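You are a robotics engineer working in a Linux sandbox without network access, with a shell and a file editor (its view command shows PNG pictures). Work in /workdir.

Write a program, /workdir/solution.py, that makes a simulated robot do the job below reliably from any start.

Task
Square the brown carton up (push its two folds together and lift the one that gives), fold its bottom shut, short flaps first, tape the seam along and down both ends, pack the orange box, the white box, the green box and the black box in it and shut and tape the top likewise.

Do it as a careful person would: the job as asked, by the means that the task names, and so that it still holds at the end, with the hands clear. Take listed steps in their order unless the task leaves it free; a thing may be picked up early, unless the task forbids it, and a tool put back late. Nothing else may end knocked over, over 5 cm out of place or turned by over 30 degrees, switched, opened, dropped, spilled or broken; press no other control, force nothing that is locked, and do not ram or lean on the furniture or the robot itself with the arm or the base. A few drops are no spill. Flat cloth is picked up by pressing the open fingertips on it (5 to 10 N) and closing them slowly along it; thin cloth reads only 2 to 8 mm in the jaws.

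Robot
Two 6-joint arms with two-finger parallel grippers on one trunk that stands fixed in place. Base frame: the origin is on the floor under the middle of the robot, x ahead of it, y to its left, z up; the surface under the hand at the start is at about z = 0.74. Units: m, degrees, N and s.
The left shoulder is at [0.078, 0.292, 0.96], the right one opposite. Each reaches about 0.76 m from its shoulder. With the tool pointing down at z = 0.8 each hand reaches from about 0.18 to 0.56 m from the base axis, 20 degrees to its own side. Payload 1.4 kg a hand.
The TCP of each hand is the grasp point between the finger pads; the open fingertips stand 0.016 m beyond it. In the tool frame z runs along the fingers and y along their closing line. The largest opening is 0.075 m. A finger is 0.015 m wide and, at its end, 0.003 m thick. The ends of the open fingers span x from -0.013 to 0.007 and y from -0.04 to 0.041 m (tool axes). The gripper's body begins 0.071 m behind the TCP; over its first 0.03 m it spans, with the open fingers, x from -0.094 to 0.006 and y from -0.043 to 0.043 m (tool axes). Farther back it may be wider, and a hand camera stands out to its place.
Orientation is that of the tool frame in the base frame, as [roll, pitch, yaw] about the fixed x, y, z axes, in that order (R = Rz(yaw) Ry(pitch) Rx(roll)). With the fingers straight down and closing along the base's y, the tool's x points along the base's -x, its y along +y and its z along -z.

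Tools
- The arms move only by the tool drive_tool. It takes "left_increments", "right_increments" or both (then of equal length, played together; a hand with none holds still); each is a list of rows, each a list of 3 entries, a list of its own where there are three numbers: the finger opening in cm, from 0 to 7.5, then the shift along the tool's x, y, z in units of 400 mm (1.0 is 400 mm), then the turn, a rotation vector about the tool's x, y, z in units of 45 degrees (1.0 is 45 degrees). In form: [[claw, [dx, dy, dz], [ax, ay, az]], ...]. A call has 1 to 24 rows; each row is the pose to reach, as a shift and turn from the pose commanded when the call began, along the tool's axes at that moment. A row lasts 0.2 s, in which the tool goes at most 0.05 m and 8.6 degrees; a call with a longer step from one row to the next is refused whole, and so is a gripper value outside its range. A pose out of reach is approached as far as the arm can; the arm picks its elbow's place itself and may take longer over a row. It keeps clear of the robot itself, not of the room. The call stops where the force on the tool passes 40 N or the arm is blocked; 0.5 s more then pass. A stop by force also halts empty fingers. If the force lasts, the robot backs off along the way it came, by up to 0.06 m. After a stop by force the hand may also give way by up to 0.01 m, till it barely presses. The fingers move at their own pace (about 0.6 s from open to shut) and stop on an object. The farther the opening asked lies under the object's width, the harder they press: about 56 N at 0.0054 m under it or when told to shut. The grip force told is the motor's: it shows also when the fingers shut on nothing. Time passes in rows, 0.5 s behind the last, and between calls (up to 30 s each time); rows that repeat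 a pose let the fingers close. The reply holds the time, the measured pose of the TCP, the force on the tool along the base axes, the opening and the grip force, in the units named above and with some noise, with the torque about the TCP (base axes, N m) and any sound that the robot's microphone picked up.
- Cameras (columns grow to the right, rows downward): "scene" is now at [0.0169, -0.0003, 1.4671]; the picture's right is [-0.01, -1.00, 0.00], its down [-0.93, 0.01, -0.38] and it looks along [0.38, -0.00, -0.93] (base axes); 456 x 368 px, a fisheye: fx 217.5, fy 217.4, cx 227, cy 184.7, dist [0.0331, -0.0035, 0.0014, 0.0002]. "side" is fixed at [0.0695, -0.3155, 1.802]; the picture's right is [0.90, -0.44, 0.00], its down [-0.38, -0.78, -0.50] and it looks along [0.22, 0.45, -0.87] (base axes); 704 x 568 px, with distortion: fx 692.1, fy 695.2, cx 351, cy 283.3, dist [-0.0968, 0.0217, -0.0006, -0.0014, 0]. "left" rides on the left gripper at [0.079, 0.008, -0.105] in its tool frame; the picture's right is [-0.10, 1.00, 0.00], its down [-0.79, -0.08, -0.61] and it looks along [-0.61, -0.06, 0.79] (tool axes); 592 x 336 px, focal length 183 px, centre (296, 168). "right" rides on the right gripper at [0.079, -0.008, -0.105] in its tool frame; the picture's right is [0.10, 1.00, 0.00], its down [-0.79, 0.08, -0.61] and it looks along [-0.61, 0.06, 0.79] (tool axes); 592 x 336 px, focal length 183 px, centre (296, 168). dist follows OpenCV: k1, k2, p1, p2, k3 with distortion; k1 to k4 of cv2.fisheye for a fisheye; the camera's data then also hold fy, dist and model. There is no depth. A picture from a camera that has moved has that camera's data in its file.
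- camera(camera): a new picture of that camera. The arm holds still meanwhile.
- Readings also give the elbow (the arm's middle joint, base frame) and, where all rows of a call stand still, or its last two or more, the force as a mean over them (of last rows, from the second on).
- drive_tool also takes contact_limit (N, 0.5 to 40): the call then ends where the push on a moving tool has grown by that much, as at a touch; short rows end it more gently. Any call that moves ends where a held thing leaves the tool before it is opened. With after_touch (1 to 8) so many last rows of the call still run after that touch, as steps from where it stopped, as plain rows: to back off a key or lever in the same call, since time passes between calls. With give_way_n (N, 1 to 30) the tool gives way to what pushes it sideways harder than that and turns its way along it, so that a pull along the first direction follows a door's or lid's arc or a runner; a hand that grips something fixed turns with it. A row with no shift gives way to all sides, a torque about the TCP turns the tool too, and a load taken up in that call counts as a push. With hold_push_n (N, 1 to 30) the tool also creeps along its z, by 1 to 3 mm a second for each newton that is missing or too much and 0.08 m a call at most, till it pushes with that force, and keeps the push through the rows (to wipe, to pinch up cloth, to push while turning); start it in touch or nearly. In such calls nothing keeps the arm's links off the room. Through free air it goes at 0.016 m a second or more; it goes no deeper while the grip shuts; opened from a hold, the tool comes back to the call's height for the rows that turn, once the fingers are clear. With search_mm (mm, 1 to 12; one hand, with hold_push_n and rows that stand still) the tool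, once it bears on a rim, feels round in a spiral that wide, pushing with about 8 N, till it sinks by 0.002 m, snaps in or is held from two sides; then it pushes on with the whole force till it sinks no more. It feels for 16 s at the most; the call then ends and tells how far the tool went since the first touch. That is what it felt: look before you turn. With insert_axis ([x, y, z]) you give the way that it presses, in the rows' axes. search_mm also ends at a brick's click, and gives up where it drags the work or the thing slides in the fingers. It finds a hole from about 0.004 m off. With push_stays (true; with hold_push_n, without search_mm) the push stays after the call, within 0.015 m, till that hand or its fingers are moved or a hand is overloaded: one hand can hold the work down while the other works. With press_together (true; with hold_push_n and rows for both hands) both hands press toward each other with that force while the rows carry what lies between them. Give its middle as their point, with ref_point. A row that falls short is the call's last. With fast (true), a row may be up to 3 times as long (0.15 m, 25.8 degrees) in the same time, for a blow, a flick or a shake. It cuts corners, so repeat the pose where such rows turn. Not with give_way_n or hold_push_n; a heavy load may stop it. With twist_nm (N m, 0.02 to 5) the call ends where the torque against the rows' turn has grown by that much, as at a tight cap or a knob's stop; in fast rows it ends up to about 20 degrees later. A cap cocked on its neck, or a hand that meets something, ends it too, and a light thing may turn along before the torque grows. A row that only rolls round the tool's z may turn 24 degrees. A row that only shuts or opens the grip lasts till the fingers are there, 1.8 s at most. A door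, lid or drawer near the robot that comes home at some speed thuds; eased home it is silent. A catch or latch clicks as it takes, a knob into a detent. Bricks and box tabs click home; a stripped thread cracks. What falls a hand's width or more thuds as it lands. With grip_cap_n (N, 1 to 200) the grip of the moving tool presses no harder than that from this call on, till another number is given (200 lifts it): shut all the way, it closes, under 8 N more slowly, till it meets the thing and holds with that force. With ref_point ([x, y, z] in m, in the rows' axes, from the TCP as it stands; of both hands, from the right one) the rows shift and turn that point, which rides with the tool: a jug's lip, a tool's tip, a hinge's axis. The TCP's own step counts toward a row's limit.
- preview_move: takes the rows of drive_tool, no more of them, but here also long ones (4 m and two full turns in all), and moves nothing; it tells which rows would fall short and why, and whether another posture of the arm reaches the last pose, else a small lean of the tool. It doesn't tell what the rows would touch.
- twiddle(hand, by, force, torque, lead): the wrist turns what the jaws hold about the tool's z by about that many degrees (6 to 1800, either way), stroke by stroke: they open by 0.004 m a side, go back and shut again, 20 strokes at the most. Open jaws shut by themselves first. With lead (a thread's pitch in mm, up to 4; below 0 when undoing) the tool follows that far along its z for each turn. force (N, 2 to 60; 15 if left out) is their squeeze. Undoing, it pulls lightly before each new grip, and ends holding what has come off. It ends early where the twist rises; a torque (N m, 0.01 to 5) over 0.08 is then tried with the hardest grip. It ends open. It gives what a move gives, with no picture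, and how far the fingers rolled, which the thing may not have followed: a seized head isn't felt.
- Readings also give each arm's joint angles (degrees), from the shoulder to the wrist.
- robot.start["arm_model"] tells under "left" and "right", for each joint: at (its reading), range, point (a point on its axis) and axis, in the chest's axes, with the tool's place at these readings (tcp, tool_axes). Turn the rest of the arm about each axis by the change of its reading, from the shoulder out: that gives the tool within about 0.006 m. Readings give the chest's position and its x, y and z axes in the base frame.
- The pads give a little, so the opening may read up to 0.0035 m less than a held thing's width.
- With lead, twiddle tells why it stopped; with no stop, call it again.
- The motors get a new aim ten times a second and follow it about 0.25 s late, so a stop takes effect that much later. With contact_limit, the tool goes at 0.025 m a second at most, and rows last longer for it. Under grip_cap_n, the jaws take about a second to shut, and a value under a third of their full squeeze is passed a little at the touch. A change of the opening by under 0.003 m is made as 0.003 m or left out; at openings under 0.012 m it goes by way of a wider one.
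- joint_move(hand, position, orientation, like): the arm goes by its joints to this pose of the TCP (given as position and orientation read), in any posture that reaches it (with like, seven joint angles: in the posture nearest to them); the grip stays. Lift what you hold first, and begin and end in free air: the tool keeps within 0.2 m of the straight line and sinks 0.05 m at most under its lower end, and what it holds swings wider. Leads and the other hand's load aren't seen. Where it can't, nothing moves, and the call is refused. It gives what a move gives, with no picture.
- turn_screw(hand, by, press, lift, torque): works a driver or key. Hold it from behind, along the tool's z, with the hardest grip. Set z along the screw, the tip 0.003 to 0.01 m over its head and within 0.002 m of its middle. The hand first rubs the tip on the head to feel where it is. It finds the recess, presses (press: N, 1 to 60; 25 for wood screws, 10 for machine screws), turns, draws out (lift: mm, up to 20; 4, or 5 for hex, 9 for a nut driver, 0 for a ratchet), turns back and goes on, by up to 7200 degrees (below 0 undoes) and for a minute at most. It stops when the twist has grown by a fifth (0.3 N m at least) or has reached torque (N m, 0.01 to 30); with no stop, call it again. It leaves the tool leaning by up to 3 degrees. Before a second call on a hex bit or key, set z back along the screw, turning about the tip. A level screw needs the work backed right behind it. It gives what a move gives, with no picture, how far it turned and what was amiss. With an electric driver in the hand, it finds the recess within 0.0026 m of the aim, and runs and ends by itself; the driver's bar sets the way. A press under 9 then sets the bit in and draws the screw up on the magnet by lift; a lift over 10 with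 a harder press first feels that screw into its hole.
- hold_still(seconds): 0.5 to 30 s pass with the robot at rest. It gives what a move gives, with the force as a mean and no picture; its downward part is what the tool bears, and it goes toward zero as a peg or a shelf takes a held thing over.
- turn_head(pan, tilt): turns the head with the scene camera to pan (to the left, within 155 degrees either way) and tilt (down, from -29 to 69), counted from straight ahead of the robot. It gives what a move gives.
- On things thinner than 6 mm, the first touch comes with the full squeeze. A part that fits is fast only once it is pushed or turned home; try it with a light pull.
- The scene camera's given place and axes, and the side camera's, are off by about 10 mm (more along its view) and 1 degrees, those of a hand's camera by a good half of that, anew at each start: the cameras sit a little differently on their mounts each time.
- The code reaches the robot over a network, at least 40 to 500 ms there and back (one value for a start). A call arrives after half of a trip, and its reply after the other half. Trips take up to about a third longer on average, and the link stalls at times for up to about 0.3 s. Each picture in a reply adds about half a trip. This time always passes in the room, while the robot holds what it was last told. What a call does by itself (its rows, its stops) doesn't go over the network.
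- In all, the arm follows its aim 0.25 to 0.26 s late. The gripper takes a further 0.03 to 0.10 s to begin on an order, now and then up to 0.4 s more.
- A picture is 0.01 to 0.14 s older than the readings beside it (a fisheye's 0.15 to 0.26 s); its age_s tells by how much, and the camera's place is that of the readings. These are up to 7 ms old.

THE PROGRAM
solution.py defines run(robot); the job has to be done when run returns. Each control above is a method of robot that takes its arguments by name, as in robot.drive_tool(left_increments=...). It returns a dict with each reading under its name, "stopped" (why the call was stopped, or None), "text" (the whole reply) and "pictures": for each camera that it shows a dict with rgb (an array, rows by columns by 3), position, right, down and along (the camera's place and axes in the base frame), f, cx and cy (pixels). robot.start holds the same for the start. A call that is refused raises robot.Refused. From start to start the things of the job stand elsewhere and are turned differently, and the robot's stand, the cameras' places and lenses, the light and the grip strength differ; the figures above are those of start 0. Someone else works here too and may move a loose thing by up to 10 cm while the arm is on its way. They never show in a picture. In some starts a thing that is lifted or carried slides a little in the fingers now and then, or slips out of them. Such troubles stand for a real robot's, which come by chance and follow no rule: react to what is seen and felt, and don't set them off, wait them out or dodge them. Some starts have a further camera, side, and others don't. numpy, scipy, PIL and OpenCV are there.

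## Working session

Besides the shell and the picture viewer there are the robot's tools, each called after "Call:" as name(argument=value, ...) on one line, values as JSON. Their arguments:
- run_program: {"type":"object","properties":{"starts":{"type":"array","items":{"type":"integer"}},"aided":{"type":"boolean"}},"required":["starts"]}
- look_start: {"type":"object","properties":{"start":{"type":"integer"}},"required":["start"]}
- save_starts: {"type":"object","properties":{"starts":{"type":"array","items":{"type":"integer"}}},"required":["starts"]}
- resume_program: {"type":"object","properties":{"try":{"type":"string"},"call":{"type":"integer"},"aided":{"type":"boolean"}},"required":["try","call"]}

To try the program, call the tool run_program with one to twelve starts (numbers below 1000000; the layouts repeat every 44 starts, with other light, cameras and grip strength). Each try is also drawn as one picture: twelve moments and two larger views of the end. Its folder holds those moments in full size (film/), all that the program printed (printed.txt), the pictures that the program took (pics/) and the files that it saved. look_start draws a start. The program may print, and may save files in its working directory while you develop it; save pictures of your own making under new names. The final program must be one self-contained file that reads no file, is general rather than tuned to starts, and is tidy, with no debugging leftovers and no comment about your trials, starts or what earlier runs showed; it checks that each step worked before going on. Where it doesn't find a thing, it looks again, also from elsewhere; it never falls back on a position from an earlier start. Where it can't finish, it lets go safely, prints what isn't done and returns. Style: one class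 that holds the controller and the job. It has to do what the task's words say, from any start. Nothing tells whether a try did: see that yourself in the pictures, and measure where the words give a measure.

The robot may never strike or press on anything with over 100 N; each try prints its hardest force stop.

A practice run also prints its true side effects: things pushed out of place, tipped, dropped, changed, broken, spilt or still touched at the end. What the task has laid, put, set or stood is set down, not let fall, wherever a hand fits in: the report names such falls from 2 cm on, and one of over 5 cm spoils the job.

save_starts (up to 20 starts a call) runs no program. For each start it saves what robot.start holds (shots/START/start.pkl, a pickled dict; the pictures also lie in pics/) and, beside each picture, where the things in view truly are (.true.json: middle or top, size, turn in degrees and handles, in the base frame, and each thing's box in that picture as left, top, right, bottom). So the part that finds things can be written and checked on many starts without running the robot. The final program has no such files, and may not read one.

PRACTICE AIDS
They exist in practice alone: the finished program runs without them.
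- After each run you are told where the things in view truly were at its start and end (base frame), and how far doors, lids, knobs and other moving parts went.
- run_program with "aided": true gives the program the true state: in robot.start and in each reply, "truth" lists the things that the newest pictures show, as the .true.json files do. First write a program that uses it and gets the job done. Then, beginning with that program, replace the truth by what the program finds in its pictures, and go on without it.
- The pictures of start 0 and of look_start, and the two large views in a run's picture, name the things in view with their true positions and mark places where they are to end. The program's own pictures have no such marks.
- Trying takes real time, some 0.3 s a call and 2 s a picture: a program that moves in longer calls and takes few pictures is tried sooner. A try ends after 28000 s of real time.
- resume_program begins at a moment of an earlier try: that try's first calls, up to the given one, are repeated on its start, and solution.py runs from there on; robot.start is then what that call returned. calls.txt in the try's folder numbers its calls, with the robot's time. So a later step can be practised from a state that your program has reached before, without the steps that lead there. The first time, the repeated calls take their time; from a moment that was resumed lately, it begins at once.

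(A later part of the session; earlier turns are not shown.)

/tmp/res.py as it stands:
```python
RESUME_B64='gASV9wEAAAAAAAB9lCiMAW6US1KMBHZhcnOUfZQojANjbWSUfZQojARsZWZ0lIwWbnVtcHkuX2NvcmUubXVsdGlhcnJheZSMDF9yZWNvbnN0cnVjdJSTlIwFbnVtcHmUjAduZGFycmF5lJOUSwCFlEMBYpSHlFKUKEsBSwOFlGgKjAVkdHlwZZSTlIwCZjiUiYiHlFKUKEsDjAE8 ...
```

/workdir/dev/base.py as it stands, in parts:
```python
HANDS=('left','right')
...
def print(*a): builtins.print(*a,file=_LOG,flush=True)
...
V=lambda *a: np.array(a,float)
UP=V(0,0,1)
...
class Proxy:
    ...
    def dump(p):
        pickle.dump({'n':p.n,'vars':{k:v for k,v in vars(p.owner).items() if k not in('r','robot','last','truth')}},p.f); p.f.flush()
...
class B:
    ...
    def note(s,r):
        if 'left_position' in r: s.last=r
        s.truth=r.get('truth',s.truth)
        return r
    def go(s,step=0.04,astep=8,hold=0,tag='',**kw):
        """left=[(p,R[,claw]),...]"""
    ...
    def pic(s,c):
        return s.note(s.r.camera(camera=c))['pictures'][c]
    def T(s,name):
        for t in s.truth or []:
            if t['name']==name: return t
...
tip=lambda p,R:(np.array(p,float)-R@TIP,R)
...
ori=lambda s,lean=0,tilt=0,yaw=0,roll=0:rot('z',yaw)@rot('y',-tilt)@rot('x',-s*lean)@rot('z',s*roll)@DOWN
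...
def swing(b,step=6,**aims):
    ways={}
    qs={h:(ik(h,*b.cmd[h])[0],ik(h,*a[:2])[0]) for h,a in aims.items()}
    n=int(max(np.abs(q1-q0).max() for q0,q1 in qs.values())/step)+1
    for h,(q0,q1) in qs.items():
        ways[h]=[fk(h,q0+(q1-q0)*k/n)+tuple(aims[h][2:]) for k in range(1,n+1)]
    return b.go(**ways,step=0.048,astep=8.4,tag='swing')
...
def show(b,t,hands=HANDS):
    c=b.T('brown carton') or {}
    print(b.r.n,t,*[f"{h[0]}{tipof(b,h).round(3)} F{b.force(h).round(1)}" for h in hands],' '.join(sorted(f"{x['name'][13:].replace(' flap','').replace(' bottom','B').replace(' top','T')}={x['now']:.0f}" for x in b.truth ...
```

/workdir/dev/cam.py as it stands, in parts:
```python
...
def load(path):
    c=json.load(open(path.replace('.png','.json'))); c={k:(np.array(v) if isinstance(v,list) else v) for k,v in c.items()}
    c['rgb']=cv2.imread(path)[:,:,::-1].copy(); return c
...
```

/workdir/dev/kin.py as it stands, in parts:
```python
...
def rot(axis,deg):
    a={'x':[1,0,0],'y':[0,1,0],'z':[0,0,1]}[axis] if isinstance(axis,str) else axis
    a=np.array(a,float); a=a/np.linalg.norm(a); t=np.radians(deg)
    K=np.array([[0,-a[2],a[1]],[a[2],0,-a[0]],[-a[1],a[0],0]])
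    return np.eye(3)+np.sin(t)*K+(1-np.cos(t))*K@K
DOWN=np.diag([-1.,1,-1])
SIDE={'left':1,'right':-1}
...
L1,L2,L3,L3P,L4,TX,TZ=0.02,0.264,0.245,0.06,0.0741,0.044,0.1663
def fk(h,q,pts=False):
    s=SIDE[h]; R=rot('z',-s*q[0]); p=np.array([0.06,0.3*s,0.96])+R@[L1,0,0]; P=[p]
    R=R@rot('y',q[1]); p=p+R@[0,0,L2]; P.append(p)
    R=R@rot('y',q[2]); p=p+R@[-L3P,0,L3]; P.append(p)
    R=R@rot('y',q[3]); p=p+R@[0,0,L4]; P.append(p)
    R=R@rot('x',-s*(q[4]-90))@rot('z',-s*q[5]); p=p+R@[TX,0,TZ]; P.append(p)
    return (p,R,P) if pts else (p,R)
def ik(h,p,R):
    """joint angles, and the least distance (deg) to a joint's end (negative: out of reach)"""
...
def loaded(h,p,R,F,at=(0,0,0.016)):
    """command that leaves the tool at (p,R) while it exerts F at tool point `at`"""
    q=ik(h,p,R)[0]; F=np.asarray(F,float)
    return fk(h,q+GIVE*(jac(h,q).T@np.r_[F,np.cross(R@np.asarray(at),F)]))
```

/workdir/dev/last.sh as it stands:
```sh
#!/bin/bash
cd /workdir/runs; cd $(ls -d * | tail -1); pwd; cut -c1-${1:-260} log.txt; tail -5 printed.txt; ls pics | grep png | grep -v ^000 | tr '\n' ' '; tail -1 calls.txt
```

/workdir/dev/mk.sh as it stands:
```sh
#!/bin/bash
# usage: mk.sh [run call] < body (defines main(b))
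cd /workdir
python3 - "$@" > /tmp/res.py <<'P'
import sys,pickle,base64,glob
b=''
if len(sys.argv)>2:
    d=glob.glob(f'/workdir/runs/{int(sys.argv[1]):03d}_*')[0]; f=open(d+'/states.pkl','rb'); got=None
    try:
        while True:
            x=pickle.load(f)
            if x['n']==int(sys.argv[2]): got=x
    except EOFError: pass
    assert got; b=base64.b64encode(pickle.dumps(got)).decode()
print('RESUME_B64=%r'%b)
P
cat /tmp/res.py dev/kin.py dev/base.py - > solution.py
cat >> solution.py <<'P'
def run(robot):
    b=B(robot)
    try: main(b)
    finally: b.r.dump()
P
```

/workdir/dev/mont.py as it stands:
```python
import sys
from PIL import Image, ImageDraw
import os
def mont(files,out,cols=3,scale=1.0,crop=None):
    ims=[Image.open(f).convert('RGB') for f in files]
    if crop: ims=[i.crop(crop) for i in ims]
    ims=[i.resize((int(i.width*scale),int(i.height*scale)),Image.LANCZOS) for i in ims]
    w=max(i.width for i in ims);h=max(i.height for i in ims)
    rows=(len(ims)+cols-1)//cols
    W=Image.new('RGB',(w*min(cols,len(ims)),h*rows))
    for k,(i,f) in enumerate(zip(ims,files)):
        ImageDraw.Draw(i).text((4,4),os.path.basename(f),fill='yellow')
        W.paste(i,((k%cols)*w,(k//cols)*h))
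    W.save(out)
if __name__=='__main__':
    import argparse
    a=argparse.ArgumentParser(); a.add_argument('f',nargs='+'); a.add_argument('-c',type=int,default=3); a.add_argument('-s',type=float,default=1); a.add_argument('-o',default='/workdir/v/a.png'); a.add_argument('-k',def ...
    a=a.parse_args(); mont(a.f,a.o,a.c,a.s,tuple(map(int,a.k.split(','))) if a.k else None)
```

```bash
cd /workdir; dev/mk.sh 30 82 <<'E'
def main(b):
    b.verbose=False
    b.pic('side')
    f=V(*b.T('brown carton back bottom flap')['centre'])
    R=lambda tilt,yaw=0:rot('z',yaw)@rot('y',-tilt)@rot('x',-20)@rot('z',-90)@DOWN
    p=V(f[0],f[1]+0.005,0.945); z=R(0)[:,2]
    swing(b,right=(V(0.3,-0.25,0.98),ori(-1,45)))
    swing(b,left=(p-0.055*z,R(0),5)); b.go(left=(p,R(0)),step=0.02,hold=1); b.go(left=(p,R(0),0),hold=1)
    b.go(left=[(p+V(-0.01,0.02,0.018),R(-6)),(V(0.39,0.13,0.965),R(-9,45)),(V(0.375,0.195,0.965),R(-9,93))],step=0.02,astep=6,hold=1)
    b.go(left=(V(0.375,0.195,0.944),R(-7,93)),step=0.008,hold=1)
    b.go(left=b.cmd['left']+(4,),hold=1); b.go(left=(b.cmd['left'][0]-0.05*R(0,90)[:,2],R(0,90)))
    swing(b,left=(V(0.35,0.26,1.0),ori(1,20,20)))
    b.pic('side'); show(b,'free')
    l=V(*b.T('brown carton back wall')['centre']); r=V(*b.T('brown carton')['centre'])
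    c=(l+r)/2; yaw=b.T('brown carton')['yaw']; u=rot('z',yaw)@V(0,1,0); fw=np.cross(u,UP); print(c,yaw)
    if abs(yaw)>15 or c[2]>0.86: return
    c[2]=0.897; b.c=c; b.u=u
    def P(h,a,f,r=0.05,off=0.003):
        t=np.radians(a); s=SIDE[h]
        n=s*u*np.cos(t)+UP*np.sin(t); d=-s*u*np.sin(t)+UP*np.cos(t)
        return loaded(h,*tip(c+s*0.066*u+r*d+off*n,ori(s,np.interp(a,[30,90],[8,20]),25,yaw)),-f*n)+(0,)
    def Br(h,f,off=0.003,dz=0):
        s=SIDE[h]; return loaded(h,*tip(c+s*(0.068+off)*u+UP*(dz-0.015),ori(s,65,10,yaw)),-f*s*u)+(0,)
    for h,o in (HANDS[::-1],HANDS):
        swing(b,**{h:P(h,0,0,0.08,0.04),o:Br(o,0,0.05,0.04)})
        b.go(**{h:[P(h,0,0,0.045,0.03),P(h,0,0,0.045,0.018)],o:[Br(o,0,0.02),Br(o,0,0.003)]},step=0.02,hold=1); show(b,'pre')
        for grp in ([(0,2),(8,5),(20,6)],[(30,6),(45,6)],[(60,6),(75,6),(90,6)]):
            b.go(**{h:[P(h,a,f,0.047) for a,f in grp],o:[Br(o,f*np.cos(np.radians(a)),0) for a,f in grp]},step=0.007,hold=1); show(b,grp[-1])
        b.r.hold_still(seconds=3)
        b.go(**{h:[P(h,a,0,0.047) for a in (75,60,45)]+[P(h,30,0,0.07,0.04)],o:[Br(o,0,0.02)]*3+[Br(o,0,0.05,0.04)]},step=0.015,hold=1); show(b,'rel')
    b.pic('side')
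    H=lambda z,f=0:loaded('right',*tip(c+0.05*fw+UP*z,ori(-1,0,45,yaw+42)),-f*UP)+(7.5,)
    swing(b,left=(V(0.33,0.3,0.98),ori(1,0,25),7.5),right=(c+V(0,-0.12,0.09),H(0)[1],7.5)); b.go(right=H(0.08)); b.go(right=H(0.04),step=0.02,hold=1); show(b,'hold')
    b.go(right=[H(0.025,5),H(0.01,9),H(0.002,12)],step=0.007,hold=1); show(b,'hold'); b.pic('side'); b.pic('right')
E
```

```text
(no output)
```

Call:
resume_program(try="030_start26", call=82, aided=true)

```text
start 26: the program ran to its end; ended at 290 s after 32 calls; force stops 0; side effects: ct carton front bottom is still touched; picture: runs/032_start26/film.png
truly, at the start (base frame, m): orange box middle [0.62, -0.148, 0.757], turned 109.0 degrees; brown carton inside top [0.333, 0.078, 0.808], turned -89.0 degrees; white box middle [0.574, 0.067, 0.757], turned -93.0 degrees; green box middle [0.615, 0.157, 0.757], turned -96.0 degrees; black box middle [0.54, 0.18, 0.757], turned -93.0 degrees; brown carton back bottom flap middle [0.295, -0.052, 0.75], turned to 0.0 degrees (shut 90.0, open 0.0); brown carton back wall middle [0.374, -0.051, 0.75], turned to 178.0 degrees (shut 90.0, open 0.0); brown carton front bottom flap middle [0.294, 0.078, 0.742], turned to 0.0 degrees (shut 90.0, open 0.0); brown carton left bottom flap middle [0.298, 0.108, 0.748], turned to 0.0 degrees (shut 90.0, open 0.0); red tape gun middle [0.409, 0.329, 0.769], turned 10.0 degrees; brown carton back top flap middle [0.453, -0.051, 0.75], turned to 0.0 degrees (shut 90.0, open 0.0); brown carton left wall middle [0.373, 0.109, 0.748], turned to 2.0 degrees (shut 90.0, open 0.0); brown carton left top flap middle [0.447, 0.109, 0.748], turned to 0.0 degrees (shut 90.0, open 0.0); brown carton front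 top flap middle [0.452, 0.079, 0.742], turned to 0.0 degrees (shut 90.0, open 0.0); white guide roller middle [0.405, 0.485, 0.762], turned -90.0 degrees; roll hub middle [0.29, 0.505, 0.756], turned -90.0 degrees
truly, at the end (base frame, m): brown carton middle [0.379, 0.137, 0.88], turned -16.0 degrees; orange box middle [0.62, -0.148, 0.757], turned 109.0 degrees; brown carton inside top [0.399, 0.209, 0.902], turned -16.0 degrees; white box middle [0.574, 0.067, 0.757], turned -93.0 degrees; green box middle [0.615, 0.157, 0.757], turned -96.0 degrees; black box middle [0.54, 0.18, 0.757], turned -93.0 degrees; brown carton front top flap middle [0.374, 0.12, 0.803], turned to 1.0 degrees (shut 90.0, open 0.0); brown carton left bottom flap middle [0.336, 0.227, 0.9], turned to 97.3 degrees (shut 90.0, open 0.0); brown carton back bottom flap middle [0.409, 0.254, 0.919], turned to 50.8 degrees (shut 90.0, open 0.0); brown carton front bottom flap middle [0.384, 0.156, 0.956], turned to 1.6 degrees (shut 90.0, open 0.0); brown carton right bottom flap middle [0.459, 0.19, 0.9], turned to 97.6 degrees (shut 90.0, open 0.0); brown carton left wall middle [0.302, 0.227, 0.864], turned to 91.3 degrees (shut 90.0, open 0.0); brown carton right wall middle [0.488, 0.173, 0.864], turned to 91.3 degrees (shut 90.0, open 0.0); brown carton right top flap middle [0.483, 0.156, 0.791], turned to 0.7 degrees (shut 90.0, open 0.0); brown carton back wall middle [0.412, 0.263, 0.848], turned to 88.7 degrees (shut 90.0, open 0.0); brown carton left top flap middle [0.297, 0.21, 0.791], turned to 0.2 degrees (shut 90.0, open 0.0)
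truly, parts that move: brown carton back bottom flap turns from 90 (shut) to 0 (open) degrees: 0 at the start, -9 to 90.6 on the way, 50.8 at the end; brown carton back wall turns from 90 (shut) to 0 (open) degrees: 178 at the start, 87.2 to 178 on the way, 88.7 at the end; brown carton front bottom flap turns from 90 (shut) to 0 (open) degrees: 0 at the start, 0 to 11.1 on the way, 1.6 at the end; brown carton left bottom flap turns from 90 (shut) to 0 (open) degrees: 0 at the start, 0 to 97.9 on the way, 97.3 at the end; brown carton back top flap turns from 90 (shut) to 0 (open) degrees: 0 at the start, -1 to 7.6 on the way, -1 at the end; brown carton left wall turns from 90 (shut) to 0 (open) degrees: 2 at the start, 2 to 92.8 on the way, 91.3 at the end; brown carton left top flap turns from 90 (shut) to 0 (open) degrees: 0 at the start, 0 to 0.9 on the way, 0.2 at the end; brown carton front top flap turns from 90 (shut) to 0 (open) degrees: 0 at the start, -4.2 to 1.8 on the way, 1 at the end
```

```bash
cd /workdir; dev/last.sh 330; cd runs/032*/pics; python3 /workdir/dev/mont.py $(ls *side.png | tail -2) $(ls *right.png | tail -1) -c 3 -s 0.7
```

```text
/workdir/runs/032_start26
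93 free l[0.358 0.26  0.986] F[2.3 0.  1.4] r[ 0.302 -0.242  0.966] F[0.5 0.  0.1] backB=-8 leftB=98 right wall=87 rightB=98 [0.359, 0.058, 0.851] 0.0 90
[0.3625 0.125  0.851 ] 0.0
95 pre l[0.357 0.199 0.879] F[ 1.9  0.9 -1. ] r[0.361 0.038 0.939] F[-2.3 -3.3 -0.9] backB=-8 leftB=98 right wall=87 rightB=98 [0.359, 0.058, 0.851] 0.0 90
96 (20, 6) l[0.359 0.193 0.883] F[-1.2  3.5  0. ] r[0.365 0.076 0.943] F[-2.4 -9.   3.1] backB=-8 backT=2 frontB=11 leftB=98 right wall=87 rightB=98 [0.36, 0.06, 0.851] 0.0 90
97 (45, 6) l[0.359 0.194 0.882] F[ 1.6  5.8 -0.3] r[0.361 0.074 0.925] F[ 1.7 -4.8  6.6] backB=-8 backT=4 frontB=10 leftB=98 right wall=87 rightB=98 [0.359, 0.061, 0.851] 0.0 90
98 (90, 6) l[0.36  0.199 0.877] F[-0.2  6.2  0.5] r[0.353 0.074 0.891] F[-1.6 -8.3 20.3] backB=-8 backT=7 frontB=8 frontT=-4 leftB=98 right wall=87 rightB=98 [0.359, 0.066, 0.851] 0.0 90
100 rel l[0.363 0.243 0.922] F[-0.6 -1.4 -1. ] r[0.363 0.061 0.972] F[-0.1  0.  -1.4] backB=-8 leftB=98 right wall=87 rightB=98 [0.37, 0.049, 0.86] -2.0 94
102 pre l[0.357 0.21  0.943] F[-1.7  1.4 -0.3] r[0.359 0.051 0.878] F[-1.3 -1.6  1.2] backB=-8 leftB=98 right wall=88 rightB=98 [0.373, 0.045, 0.853] -1.0 91
103 (20, 6) l[0.359 0.174 0.943] F[-3.5  5.3  1.9] r[0.36  0.056 0.881] F[-0.6 -5.   0. ] backB=15 leftB=98 right wall=87 rightB=98 [0.37, 0.05, 0.851] -2.0 90
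104 (45, 6) l[0.359 0.168 0.933] F[-0.2  5.7  8.8] r[0.36  0.055 0.88 ] F[-0.3 -5.1  1.1] backB=26 leftB=98 right wall=87 rightB=98 [0.37, 0.049, 0.851] -2.0 90
105 (90, 6) l[0.36  0.157 0.9  ] F[-1.7  5.7 18.7] r[0.361 0.053 0.878] F[-0.3 -5.6  0.3] backB=91 leftB=98 right wall=87 rightB=98 [0.37, 0.048, 0.851] -2.0 90
107 rel l[0.361 0.189 0.976] F[-0.9 -0.6 -2.2] r[0.363 0.006 0.917] F[-0.1  0.7 -2.3] backB=51 leftB=98 right wall=87 rightB=98 [0.372, 0.037, 0.851] -2.0 90
111 hold l[0.339 0.3   0.969] F[ 1.4 -0.4  0.4] r[0.412 0.122 0.936] F[-0.2 -0.6  2.9] backB=51 leftB=97 right wall=93 rightB=98 [0.4, 0.131, 0.887] -4.0 109
112 hold l[0.339 0.3   0.968] F[ 1.2 -0.8  0.8] r[0.387 0.095 0.864] F[-0.2 -0.3  1.3] backB=51 leftB=97 right wall=91 rightB=98 [0.379, 0.137, 0.88] -16.0 104
115_side.png 116_side.png 127_side.png 145_side.png 150_side.png 151_right.png 114 289.4 s camera
```

View /workdir/v/a.png

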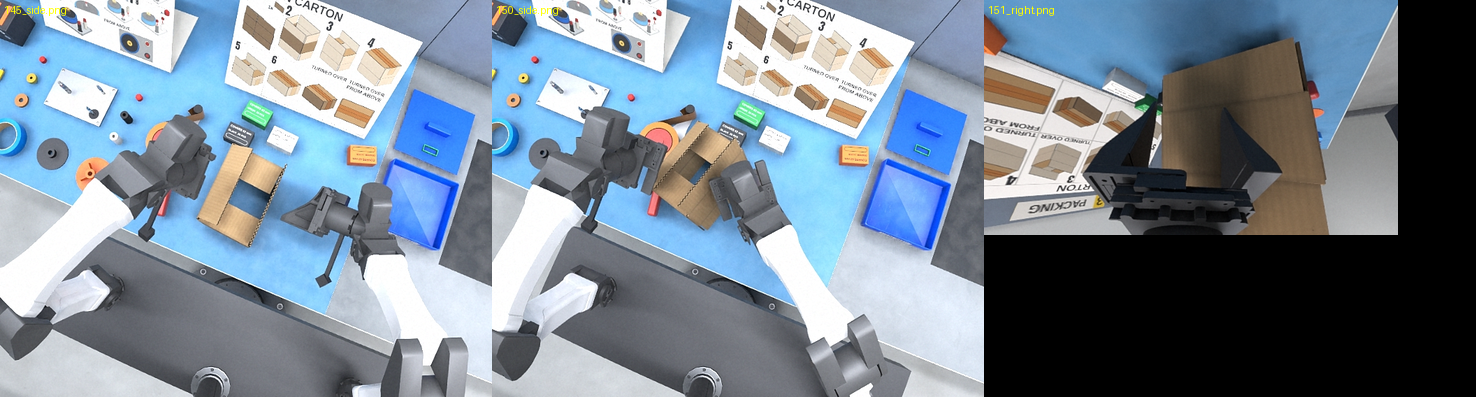

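```bash
cd /workdir
python3 - <<'E'
import sys; sys.path.insert(0,'/workdir/dev')
import json,glob,numpy as np
from kin import *
def truth(st):
    out={}
    for f in glob.glob(f'/workdir/shots/{st}/pics/*.true.json'):
        for t in json.load(open(f))['things']: out[t['name']]=t
    return out
for st in range(44):
    T=truth(st); o=[]
    for h in SIDE:
        best=(-99,)
        for n in ('orange','white','green','black'):
            t=T.get(n+' box')
            if not t: continue
            for tilt in (0,20,35):
              for f in (0,180):
                R=rot('z',t['yaw']+f)@rot('y',-tilt)@DOWN; m=ik(h,np.array(t['centre'])+[0,0,0.05],R)[1]
                if m>8 and 50-tilt>best[0]: best=(50-tilt,n,tilt,t['centre'],t['yaw']+f)
        o.append(best[1:])
    if all(o): print(st,o)
E
```

```text
0 [('orange', 0, [0.312, -0.105, 0.757], -161.0), ('orange', 0, [0.312, -0.105, 0.757], 19.0)]
1 [('black', 0, [0.509, 0.188, 0.757], 26.0), ('orange', 0, [0.474, -0.158, 0.757], 351.0)]
2 [('orange', 20, [0.466, -0.05, 0.757], 305.0), ('orange', 0, [0.466, -0.05, 0.757], 125.0)]
4 [('orange', 20, [0.459, -0.033, 0.757], -56.0), ('orange', 0, [0.459, -0.033, 0.757], -56.0)]
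7 [('white', 0, [0.483, 0.053, 0.757], 276.0), ('orange', 0, [0.46, -0.146, 0.757], 40.0)]
10 [('white', 20, [0.553, 0.046, 0.757], 321.0), ('orange', 20, [0.5, -0.095, 0.757], 48.0)]
11 [('black', 0, [0.501, 0.097, 0.757], -108.0), ('orange', 0, [0.459, -0.178, 0.757], 24.0)]
12 [('green', 35, [0.616, 0.213, 0.757], 302.0), ('orange', 20, [0.534, -0.082, 0.757], 8.0)]
13 [('white', 20, [0.488, 0.014, 0.757], -40.0), ('green', 0, [0.418, -0.096, 0.757], 78.0)]
16 [('green', 0, [0.533, 0.17, 0.757], -125.0), ('orange', 20, [0.577, -0.149, 0.757], 68.0)]
17 [('white', 20, [0.516, 0.022, 0.757], 34.0), ('orange', 0, [0.485, -0.088, 0.757], 107.0)]
21 [('black', 35, [0.62, 0.172, 0.757], 36.0), ('white', 0, [0.496, -0.157, 0.757], -88.0)]
22 [('black', 20, [0.557, 0.133, 0.757], -70.0), ('orange', 35, [0.657, -0.191, 0.757], 24.0)]
23 [('black', 0, [0.519, 0.127, 0.757], -120.0), ('orange', 20, [0.537, -0.167, 0.757], -18.0)]
24 [('black', 0, [0.578, 0.241, 0.757], 95.0), ('white', 35, [0.566, 0.025, 0.757], 27.0)]
30 [('green', 0, [0.549, 0.124, 0.757], -111.0), ('white', 0, [0.403, -0.163, 0.757], 338.0)]
32 [('orange', 0, [0.384, -0.066, 0.757], -131.0), ('orange', 0, [0.384, -0.066, 0.757], 49.0)]
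33 [('black', 20, [0.564, 0.167, 0.757], 311.0), ('orange', 35, [0.592, -0.124, 0.757], -39.0)]
35 [('white', 20, [0.465, -0.039, 0.757], -80.0), ('white', 0, [0.465, -0.039, 0.757], -80.0)]
36 [('green', 20, [0.562, 0.179, 0.757], 325.0), ('white', 35, [0.533, -0.032, 0.757], -35.0)]
40 [('black', 0, [0.524, 0.204, 0.757], 73.0), ('orange', 0, [0.503, -0.096, 0.757], -58.0)]
41 [('green', 35, [0.631, 0.103, 0.757], 5.0), ('orange', 0, [0.483, -0.111, 0.757], 46.0)]
42 [('green', 35, [0.43, -0.119, 0.757], 351.0), ('green', 0, [0.43, -0.119, 0.757], 351.0)]
43 [('black', 20, [0.589, 0.245, 0.757], 355.0), ('orange', 20, [0.543, -0.115, 0.757], 76.0)]
```

```bash
cd /workdir; dev/mk.sh <<'E'
def main(b):
    b.verbose=False; rng=np.random.default_rng(1); data=[]
    b.pic('scene')
    home={h:(V(0.25,s*0.36,0.98),ori(s,10,20)) for h,s in SIDE.items()}
    swing(b,**home); b.pic('scene')
    box={h:b.T(n) for h,n in (('left','black box'),('right','orange box'))}
    for h,s in SIDE.items():
        t=box[h]; yaw=(t['yaw']+90)%180-90; R=rot('z',yaw)@rot('y',-10)@DOWN; p=V(*t['centre'])+UP*0.006
        swing(b,**{h:(p+UP*0.1,R,7.5)}); b.go(**{h:(p,R)},hold=1); b.go(**{h:(p,R,0)},hold=2); b.go(**{h:(p+UP*0.12,R)},hold=1)
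        poses=[]
        while len(poses)<20:
            q=(V(rng.uniform(.28,.5),s*rng.uniform(-.13,.25),rng.uniform(.88,1.0)),ori(s,rng.uniform(0,60),rng.uniform(-10,50),0,rng.choice([0,0,-90,90])+rng.uniform(-20,20)))
            if ik(h,*q)[1]>8: poses.append(q)
        for i,q in enumerate(poses+[poses[k] for k in (0,5,2,9)]):
            swing(b,**{h:q}); b.r.hold_still(seconds=0.5); c=b.pic(h); r=b.note(b.r.hold_still(seconds=0.5))
            data.append(dict(h=h,q=r[h+'_joint angles'],p=r[h+'_position'],o=r[h+'_orientation'],box=b.T(t['name']),w=r[h+'_grip_width'],cam={k:v for k,v in c.items()}))
        swing(b,**{h:(p+UP*0.12,R)}); b.go(**{h:(p,R)},hold=1); b.go(**{h:(p,R,7.5)},hold=2); b.go(**{h:(p+UP*0.12,R)}); swing(b,**{h:home[h]})
    pickle.dump(data,open('data.pkl','wb'))
E
```

```text
(no output)
```

Call:
run_program(starts=[1], aided=true)

```text
start 1: the program ran to its end; ended at 329 s after 215 calls; force stops 0; side effects: none; picture: runs/033_start1/film.png
truly, at the start (base frame, m): orange box middle [0.474, -0.158, 0.757], turned 171.0 degrees; brown carton inside top [0.294, 0.043, 0.808], turned -108.0 degrees; white box middle [0.522, -0.072, 0.757], turned 25.0 degrees; green box middle [0.589, 0.079, 0.757], turned -113.0 degrees; black box middle [0.509, 0.188, 0.757], turned -154.0 degrees; brown carton left bottom flap middle [0.269, 0.083, 0.748], turned to 0.0 degrees (shut 90.0, open 0.0); brown carton left wall middle [0.341, 0.06, 0.748], turned to 2.0 degrees (shut 90.0, open 0.0); brown carton front bottom flap middle [0.257, 0.055, 0.742], turned to 0.0 degrees (shut 90.0, open 0.0); brown carton left top flap middle [0.412, 0.037, 0.748], turned to 0.0 degrees (shut 90.0, open 0.0); brown carton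 front top flap middle [0.407, 0.007, 0.742], turned to 0.0 degrees (shut 90.0, open 0.0); red tape gun middle [0.411, 0.339, 0.769], turned 12.0 degrees; brown carton back bottom flap middle [0.217, -0.069, 0.75], turned to 0.0 degrees (shut 90.0, open 0.0); brown carton back wall middle [0.292, -0.092, 0.75], turned to 178.0 degrees (shut 90.0, open 0.0); brown carton back top flap middle [0.368, -0.116, 0.75], turned to 0.0 degrees (shut 90.0, open 0.0); brown carton right bottom flap middle [0.212, -0.098, 0.744], turned to -0.0 degrees (shut 90.0, open 0.0); brown carton right wall middle [0.283, -0.121, 0.744], turned to 2.0 degrees (shut 90.0, open 0.0)
truly, at the end (base frame, m): brown carton middle [0.332, 0.031, 0.742], turned -108.0 degrees; orange box middle [0.468, -0.156, 0.757], turned 169.0 degrees; brown carton inside top [0.294, 0.043, 0.808], turned -108.0 degrees; white box middle [0.522, -0.072, 0.757], turned 25.0 degrees; green box middle [0.589, 0.079, 0.757], turned -113.0 degrees; black box middle [0.51, 0.194, 0.757], turned -154.0 degrees; red tape gun middle [0.411, 0.339, 0.769], turned 12.0 degrees; roll hub middle [0.29, 0.505, 0.756], turned -90.0 degrees; white guide roller middle [0.405, 0.485, 0.762], turned -90.0 degrees; black guide roller middle [0.47, 0.485, 0.762], turned -90.0 degrees; brown carton right top flap middle [0.355, -0.144, 0.744], turned to -0.0 degrees (shut 90.0, open 0.0); brown carton right wall middle [0.283, -0.121, 0.744], turned to 2.0 degrees (shut 90.0, open 0.0); brown carton left bottom flap middle [0.269, 0.083, 0.748], turned to 0.0 degrees (shut 90.0, open 0.0); brown carton right bottom flap middle [0.212, -0.098, 0.744], turned to -0.0 degrees (shut 90.0, open 0.0); brown carton back top flap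 middle [0.368, -0.116, 0.75], turned to 0.0 degrees (shut 90.0, open 0.0); brown carton back wall middle [0.292, -0.092, 0.75], turned to 178.0 degrees (shut 90.0, open 0.0)
truly, parts that move: brown carton left bottom flap turns from 90 (shut) to 0 (open) degrees: 0 at the start, 0 to 0 on the way, 0 at the end; brown carton left wall turns from 90 (shut) to 0 (open) degrees: 2 at the start, 2 to 2 on the way, 2 at the end; brown carton front bottom flap turns from 90 (shut) to 0 (open) degrees: 0 at the start, 0 to 0 on the way, 0 at the end; brown carton left top flap turns from 90 (shut) to 0 (open) degrees: 0 at the start, 0 to 0 on the way, 0 at the end; brown carton front top flap turns from 90 (shut) to 0 (open) degrees: 0 at the start, 0 to 0 on the way, 0 at the end; brown carton back bottom flap turns from 90 (shut) to 0 (open) degrees: 0 at the start, 0 to 0 on the way, 0 at the end; brown carton back wall turns from 90 (shut) to 0 (open) degrees: 178 at the start, 178 to 178 on the way, 178 at the end; brown carton back top flap turns from 90 (shut) to 0 (open) degrees: 0 at the start, 0 to 0 on the way, 0 at the end
```

```bash
cd /workdir; dev/last.sh 330 | cut -c1-300; python3 -c "
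import pickle,glob
D=pickle.load(open(glob.glob('runs/033*/data.pkl')[0],'rb'))
for d in D[:3]+D[-3:]: print(d['h'],d['q'],d['p'],d['o'],d['box'],d['w'])
"
```

```text
/workdir/runs/033_start1
001_scene.png 003_scene.png 012_left.png 017_left.png 022_left.png 026_left.png 031_left.png 036_left.png 041_left.png 047_left.png 052_left.png 057_left.png 062_left.png 067_left.png 072_left.png 077_left.png 082_left.png 087_left.png 092_left.png 096_left.png 103_left.png 107_left.png 112_left.png
left [-16.5, 32.0, 0.0, 112.4, 52.7, 35.7, 72.5] [0.3913, 0.2314, 0.8927] [175.2, -56.0, -79.6] {'name': 'black box', 'centre': [0.4, 0.223, 0.889], 'size': [0.072, 0.048, 0.034], 'yaw': -71.0, 'tilt': 63, 'foot_top_z': [0.847, 0.931]} 0.047
left [19.1, 12.2, 0.0, 127.4, 4.8, 53.9, 15.5] [0.3678, 0.0796, 0.8817] [-136.8, 25.7, 174.7] {'name': 'black box', 'centre': [0.374, 0.083, 0.868], 'size': [0.072, 0.048, 0.034], 'yaw': 170.0, 'tilt': 45, 'foot_top_z': [0.83, 0.906]} 0.0468
left [26.4, 23.2, 0.0, 115.0, -21.4, 53.9, 30.3] [0.4467, -0.0211, 0.9373] [-118.3, 39.5, -174.5] {'name': 'black box', 'centre': [0.459, -0.019, 0.919], 'size': [0.072, 0.048, 0.034], 'yaw': 177.0, 'tilt': 63, 'foot_top_z': [0.875, 0.963]} 0.0468
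right [14.1, -1.7, 0.0, 118.6, 25.1, 76.6, -7.6] [0.4101, -0.1781, 0.9526] [172.6, 39.3, -156.2] {'name': 'orange box', 'centre': [0.412, -0.167, 0.957], 'size': [0.072, 0.048, 0.034], 'yaw': -155.0, 'tilt': 30, 'foot_top_z': [0.923, 0.991]} 0.0466
right [4.7, 37.4, 0.0, 75.2, 50.3, 53.6, 5.5] [0.4985, -0.1616, 0.9216] [142.4, 13.8, -179.8] {'name': 'orange box', 'centre': [0.498, -0.152, 0.918], 'size': [0.072, 0.048, 0.034], 'yaw': -173.0, 'tilt': 35, 'foot_top_z': [0.887, 0.95]} 0.0466
right [40.7, 36.2, 0.0, 74.3, 39.1, 103.3, 109.1] [0.4853, 0.0689, 0.9389] [147.1, 1.3, 107.6] {'name': 'orange box', 'centre': [0.484, 0.08, 0.938], 'size': [0.072, 0.048, 0.034], 'yaw': 115.0, 'tilt': 38, 'foot_top_z': [0.903, 0.973]} 0.0466
```

```bash
cd /workdir; cat > dev/fith.py <<'E'
import sys; sys.path.insert(0,'/workdir/dev')
from kin import *
import pickle,glob
from scipy.optimize import least_squares
D=pickle.load(open(glob.glob(f'runs/{sys.argv[1]}*/data.pkl')[0],'rb'))
def grav(h,q):
    def U(q):
        p,R,P=fk(h,q,True)
        return 9.81*(1.2*(P[0][2]+P[1][2])/2+0.9*(P[1][2]+P[2][2])/2+0.45*P[2][2]+0.45*P[3][2]+0.75*(p+R@[-0.03,0,-0.09])[2])
    return np.array([-(U(q+np.eye(6)[i]*0.01)-U(q))/np.radians(0.01) for i in range(6)])
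for h in SIDE:
    d=[x for x in D if x['h']==h]
    Q=np.array([np.delete(x['q'],2) for x in d]); B=np.array([x['box']['centre'] for x in d]); G=np.array([grav(h,q) for q in Q])
    yaw=np.array([x['box']['yaw'] for x in d]); tilt=np.array([x['box']['tilt'] for x in d])
    print(h,'fk check',np.abs(np.array([fk(h,q)[0] for q in Q])-[x['p'] for x in d]).max(), 'grav range',G.min(0).round(2),G.max(0).round(2))
    for name,use in [('off',range(6)),('joint',range(12)),('grav',range(17)),('sign',list(range(12))+list(range(17,22))),('all',range(22))]:
        use=list(use)
        def res(v,full=False):
            x=np.zeros(22); x[4]=-0.17; x[use]=v; out=[]
            for q,b,g,yw,tl in zip(Q,B,G,yaw,tilt):
                p,R=fk(h,q+x[6:12]+np.r_[0,x[12:17]]*g+np.r_[0,x[17:22]]*np.tanh(g/0.05))
                Rb=R@Rot.from_rotvec(x[3:6]).as_matrix()@DOWN
                out.append(np.r_[(p+R@x[:3]-b)*1000,((np.degrees(np.arctan2(Rb[1,0],Rb[0,0]))-yw+90)%180-90)*np.hypot(Rb[0,0],Rb[1,0]),np.degrees(np.arccos(abs(Rb[2,2])))-tl])
            return np.array(out) if full else np.r_[np.ravel(out),x[6:]*0.05]
        r=least_squares(res,np.zeros(len(use))); e=res(r.x,True); x=np.zeros(22); x[use]=r.x
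        print(name,'rms',e.std(0).round(2),'max',np.abs(e).max(0).round(1),'off',(x[:3]*1000).round(1),np.degrees(x[3:6]).round(1),'dq',x[6:12].round(2),'c',x[12:17].round(2),'s',x[17:].round(2))
    print(e[[0,20,5,21,2,22,9,23]].round(1))
E
python3 dev/fith.py 033
```

```text
left fk check 0.0006967332094020007 grav range [-0.    3.31  3.58 -0.36 -0.22 -0.08] [-0.   10.16  6.18  1.12  0.49  0.07]
off rms [5.32 3.86 6.1  1.64 1.86] max [14.9 16.  18.1  3.4  4.9] off [ 1.4  7.3 12.2] [ 0.1  7.8 -0.6] dq [0. 0. 0. 0. 0. 0.] c [0. 0. 0. 0. 0.] s [0. 0. 0. 0. 0.]
joint rms [2.65 3.9  3.39 0.61 0.58] max [6.7 6.7 7.1 1.4 1.4] off [ 1.   0.8 13.1] [1.3 6.2 2. ] dq [-1.63  1.74 -2.17  4.14 -0.13  0.02] c [0. 0. 0. 0. 0.] s [0. 0. 0. 0. 0.]
grav rms [1.58 3.83 1.16 1.12 0.84] max [3.4 7.4 2.5 2.5 1.9] off [ 1.6  1.6 11.8] [1.5 5.5 1.5] dq [-1.39  3.98 -3.35  3.76  0.23 -0.  ] c [-0.23  0.07  1.26 -1.32 25.54] s [0. 0. 0. 0. 0.]
sign rms [2.27 3.65 3.2  1.43 0.83] max [5.7 7.  6.6 2.9 2. ] off [ 1.5  0.6 13.6] [1.4 5.4 1.2] dq [-1.58  0.8  -1.14  3.57  0.02 -0.  ] c [0. 0. 0. 0. 0.] s [ 0.8  -1.04  0.48 -0.12  3.01]
all rms [1.59 3.8  1.16 1.04 0.89] max [3.1 6.8 2.3 2.4 2. ] off [ 1.8  1.4 12.3] [1.6 5.4 1.6] dq [-1.43  1.91 -1.75  4.13  0.18 -0.01] c [-0.22  0.09  1.64 -0.97 29.74] s [ 1.91 -1.75 -0.53  0.03 -0.28]
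[[-2.6  6.8  0.4 -1.8 -0.7]
 [-2.6  5.8  0.2 -1.2 -0.8]
 [-1.6 -2.3 -0.6 -0.6 -0.1]
 [-3.  -3.2 -0.6 -0.7  0.2]
 [ 1.3 -1.7 -0.5  0.2 -0.1]
 [ 0.1 -2.1 -1.8 -0.5  0.8]
 [-0.5  4.7  1.5 -1.  -0.3]
 [-0.8  2.6  1.3 -0.9 -0.2]]
right fk check 0.000664279409682722 grav range [-0.    1.92  4.58 -0.21 -0.05 -0.09] [-0.   11.42  5.96  1.08  0.43  0.05]
off rms [5.03 4.65 7.34 1.47 2.02] max [16.2 12.4 13.9  3.3  5.1] off [0.6 6.6 6.7] [-0.3 12.   0.1] dq [0. 0. 0. 0. 0. 0.] c [0. 0. 0. 0. 0.] s [0. 0. 0. 0. 0.]
joint rms [2.67 3.81 5.35 0.71 0.88] max [ 7.1  8.6 10.7  1.8  2.2] off [-1.5  1.6  1.4] [ 1.4 13.2  2.4] dq [ 1.43 -0.92  2.64 -4.59  0.07 -0.01] c [0. 0. 0. 0. 0.] s [0. 0. 0. 0. 0.]
grav rms [1.81 4.12 2.84 0.67 0.78] max [5.7 7.6 6.3 2.2 1.8] off [-2.3  1.9  4.3] [ 2.8 14.1  2.2] dq [ 0.99 -4.3   5.36 -4.83 -0.91 -0.  ] c [ 0.26 -0.21 -1.55  0.6  -9.29] s [0. 0. 0. 0. 0.]
sign rms [2.59 3.81 5.09 1.02 0.94] max [ 5.5  9.1 10.2  2.7  1.7] off [-2.1  1.2 -0.1] [ 1.9 13.7  1.6] dq [ 1.48 -0.34  1.34 -4.04  0.13  0.03] c [0. 0. 0. 0. 0.] s [-0.34  1.37 -0.85 -0.16 -2.24]
all rms [1.74 4.16 2.65 0.63 0.78] max [6.3 7.7 6.1 1.9 1.8] off [-2.5  2.2  5.2] [ 2.8 14.1  2.3] dq [ 0.9  -2.33  2.99 -5.01 -1.43 -0.01] c [  0.27  -0.29  -1.68  -0.62 -10.13] s [-2.32  2.99  0.3   0.83  0.19]
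[[ 0.6  1.1 -2.1 -1.2  0.5]
 [ 1.2  0.3 -2.7 -0.8  0.3]
 [ 0.   4.1 -1.3  0.1  0.7]
 [ 1.2  1.6 -1.3 -0.7  0.4]
 [ 1.1  5.1 -2.6 -0.3  1. ]
 [ 1.1  4.4 -1.9  0.3 -0.1]
 [-0.8  3.1 -0.5  0.6 -1.5]
 [ 0.5  1.6  0.2  0.3 -1.8]]
```

```bash
cd /workdir; cat > dev/fith2.py <<'E'
exec(open('/workdir/dev/fith.py').read().split("for h in SIDE:")[0])
def fkx(h,q,E):
    s=SIDE[h]; R=np.eye(3); p=np.array([0.06,0.3*s,0.96])
    steps=[(rot('z',-s*q[0]),[L1,0,0]),(rot('y',q[1]),[0,0,L2]),(rot('y',q[2]),[-L3P,0,L3]),(rot('y',q[3]),[0,0,L4]),(rot('x',-s*(q[4]-90)),[0,0,0]),(rot('z',-s*q[5]),[TX,0,TZ])]
    for (J,l),e in zip(steps,E):
        p=p+R@e[:3]/1000; R=R@Rot.from_rotvec(np.radians(e[3:])).as_matrix()@J; p=p+R@l
    return p,R
names=[f'{j+1}{k}' for j in range(6) for k in ('tx','ty','tz','rx','ry','rz')]+[f'c{j}' for j in range(2,7)]+[f'g{j}' for j in range(1,7)]+[f'{k}{j}' for k in('sin','cos') for j in range(1,7)]
for h in SIDE:
    d=[x for x in D if x['h']==h]
    Q=np.array([np.delete(x['q'],2) for x in d]); B=np.array([x['box']['centre'] for x in d]); G=np.array([grav(h,q) for q in Q])
    yaw=np.array([x['box']['yaw'] for x in d]); tilt=np.array([x['box']['tilt'] for x in d])
    def res(x):
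        out=[]; E=x[6:42].reshape(6,6)
        for q,b,g,yw,tl in zip(Q,B,G,yaw,tilt):
            p,R=fkx(h,q+np.r_[0,x[42:47]]*g+x[47:53]*np.radians(q)+x[53:59]*np.sin(np.radians(q))+x[59:65]*np.cos(np.radians(q)),E)
            Rb=R@Rot.from_rotvec(np.radians(x[3:6])).as_matrix()@DOWN
            out.append(np.r_[(p+R@x[:3]/1000-b)*1000,((np.degrees(np.arctan2(Rb[1,0],Rb[0,0]))-yw+90)%180-90)*np.hypot(Rb[0,0],Rb[1,0]),np.degrees(np.arccos(abs(Rb[2,2])))-tl])
        return np.ravel(out)
    x0=np.zeros(65); x0[2]=8; x0[4]=10; r0=res(x0); J=np.array([(res(x0+np.eye(65)[i]*0.01)-r0)/0.01 for i in range(65)]).T
    use=list(range(6))
    for it in range(12):
        best=min((np.linalg.norm(J[:,use+[i]]@np.linalg.lstsq(J[:,use+[i]],-r0,rcond=1e-6)[0]+r0),i) for i in range(6,65) if i not in use)
        use.append(best[1]); v=np.linalg.lstsq(J[:,use],-r0,rcond=1e-6)[0]; e=(J[:,use]@v+r0).reshape(-1,5)
        print(h,e.std(0).round(2),' '.join(f'{names[i-6]}={a:.1f}' for i,a in zip(use[6:],v[6:])))
E
python3 dev/fith2.py 033
```

```text
left [4.64 3.63 6.03 1.61 1.81] 1ty=12.7
left [3.26 3.72 4.44 1.46 1.39] 1ty=10.7 c4=1.8
left [3.31 2.75 2.06 1.46 1.14] 1ty=6.3 c4=3.8 1tx=9.9
left [0.76 1.33 0.75 0.4  0.52] 1ty=1.6 c4=1.0 1tx=18.3 4ry=4.4
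left [0.81 0.93 0.71 0.37 0.47] 1ty=0.2 c4=0.3 1tx=19.8 4ry=4.1 c3=0.1
left [0.77 0.87 0.72 0.37 0.46] 1ty=1.6 c4=0.1 1tx=20.5 4ry=4.1 c3=0.1 5ty=-1.9
left [0.77 0.84 0.68 0.36 0.46] 1ty=1.2 c4=0.1 1tx=21.5 4ry=4.0 c3=0.2 5ty=-1.9 2tx=-1.4
left [0.66 0.83 0.62 0.37 0.45] 1ty=0.6 c4=0.1 1tx=21.9 4ry=4.3 c3=0.1 5ty=-1.5 2tx=-2.5 1tz=-2.4
left [0.57 0.83 0.54 0.36 0.43] 1ty=0.3 c4=0.0 1tx=21.8 4ry=4.5 c3=0.1 5ty=-1.4 2tx=-2.1 1tz=-4.2 1ry=-0.4
left [0.55 0.82 0.48 0.36 0.43] 1ty=0.3 c4=0.1 1tx=21.6 4ry=4.5 c3=0.1 5ty=-1.4 2tx=-2.4 1tz=-4.1 1ry=-0.7 2ry=0.4
left [0.52 0.76 0.41 0.37 0.43] 1ty=0.7 c4=0.1 1tx=20.8 4ry=4.5 c3=0.0 5ty=-1.3 2tx=-1.6 1tz=-5.2 1ry=-1.6 2ry=1.4 1rx=-0.6
left [0.5  0.75 0.41 0.38 0.41] 1ty=1.0 c4=0.2 1tx=21.1 4ry=4.5 c3=0.0 5ty=-0.9 2tx=-2.1 1tz=-5.1 1ry=-1.5 2ry=1.4 1rx=-0.6 g5=-0.2
right [4.61 2.45 6.7  1.7  2.02] sin1=2.5
right [4.55 2.88 5.7  1.53 1.59] sin1=2.6 c4=-1.3
right [4.58 2.72 3.8  1.2  1.11] sin1=1.4 c4=-3.0 1tx=-10.3
right [1.02 1.29 2.82 0.48 0.5 ] sin1=-0.3 c4=0.3 1tx=-22.7 4ry=-5.0
right [0.99 1.36 1.77 0.49 0.54] sin1=-0.3 c4=-0.2 1tx=-23.5 4ry=-5.2 1rx=-0.8
right [0.87 1.12 0.9  0.56 0.48] sin1=-0.1 c4=-0.4 1tx=-22.0 4ry=-5.1 1rx=-1.3 cos5=-1.8
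right [0.77 1.03 0.71 0.53 0.52] sin1=-0.2 c4=0.0 1tx=-22.6 4ry=-5.2 1rx=-1.4 cos5=-1.2 1ry=-0.4
right [0.77 0.93 0.6  0.48 0.53] sin1=-0.1 c4=0.1 1tx=-22.7 4ry=-5.2 1rx=-0.4 cos5=-0.8 1ry=-1.9 2ry=1.8
right [0.74 0.94 0.49 0.48 0.51] sin1=-0.0 c4=0.3 1tx=-21.5 4ry=-5.4 1rx=-0.4 cos5=-0.8 1ry=-1.7 2ry=1.7 4tz=-1.6
right [0.74 0.92 0.5  0.44 0.45] sin1=-0.1 c4=0.2 1tx=-21.3 4ry=-5.4 1rx=-0.6 cos5=-0.5 1ry=-1.5 2ry=1.4 4tz=-1.8 5rx=-0.3
right [0.66 0.92 0.52 0.4  0.41] sin1=-0.3 c4=0.3 1tx=-22.3 4ry=-5.5 1rx=-0.5 cos5=-0.2 1ry=-1.7 2ry=1.5 4tz=-1.1 5rx=-0.7 1ty=-1.5
right [0.64 0.86 0.55 0.35 0.39] sin1=-0.3 c4=0.1 1tx=-22.8 4ry=-5.5 1rx=-0.3 cos5=0.7 1ry=-1.9 2ry=1.9 4tz=-0.1 5rx=-1.0 1ty=-2.6 5tz=-3.6
```

```bash
cd /workdir
python3 -c "
import cv2,scipy,numpy; print(cv2.__version__,scipy.__version__,numpy.__version__,hasattr(cv2,'SIFT_create'))"; cd runs/033*/pics; python3 /workdir/dev/mont.py $(ls *left.png | sed -n '1p;3p;4p;6p;7p;9p') -c 2 -s 1
```

```text
4.12.0 1.16.1 2.3.5 True
```

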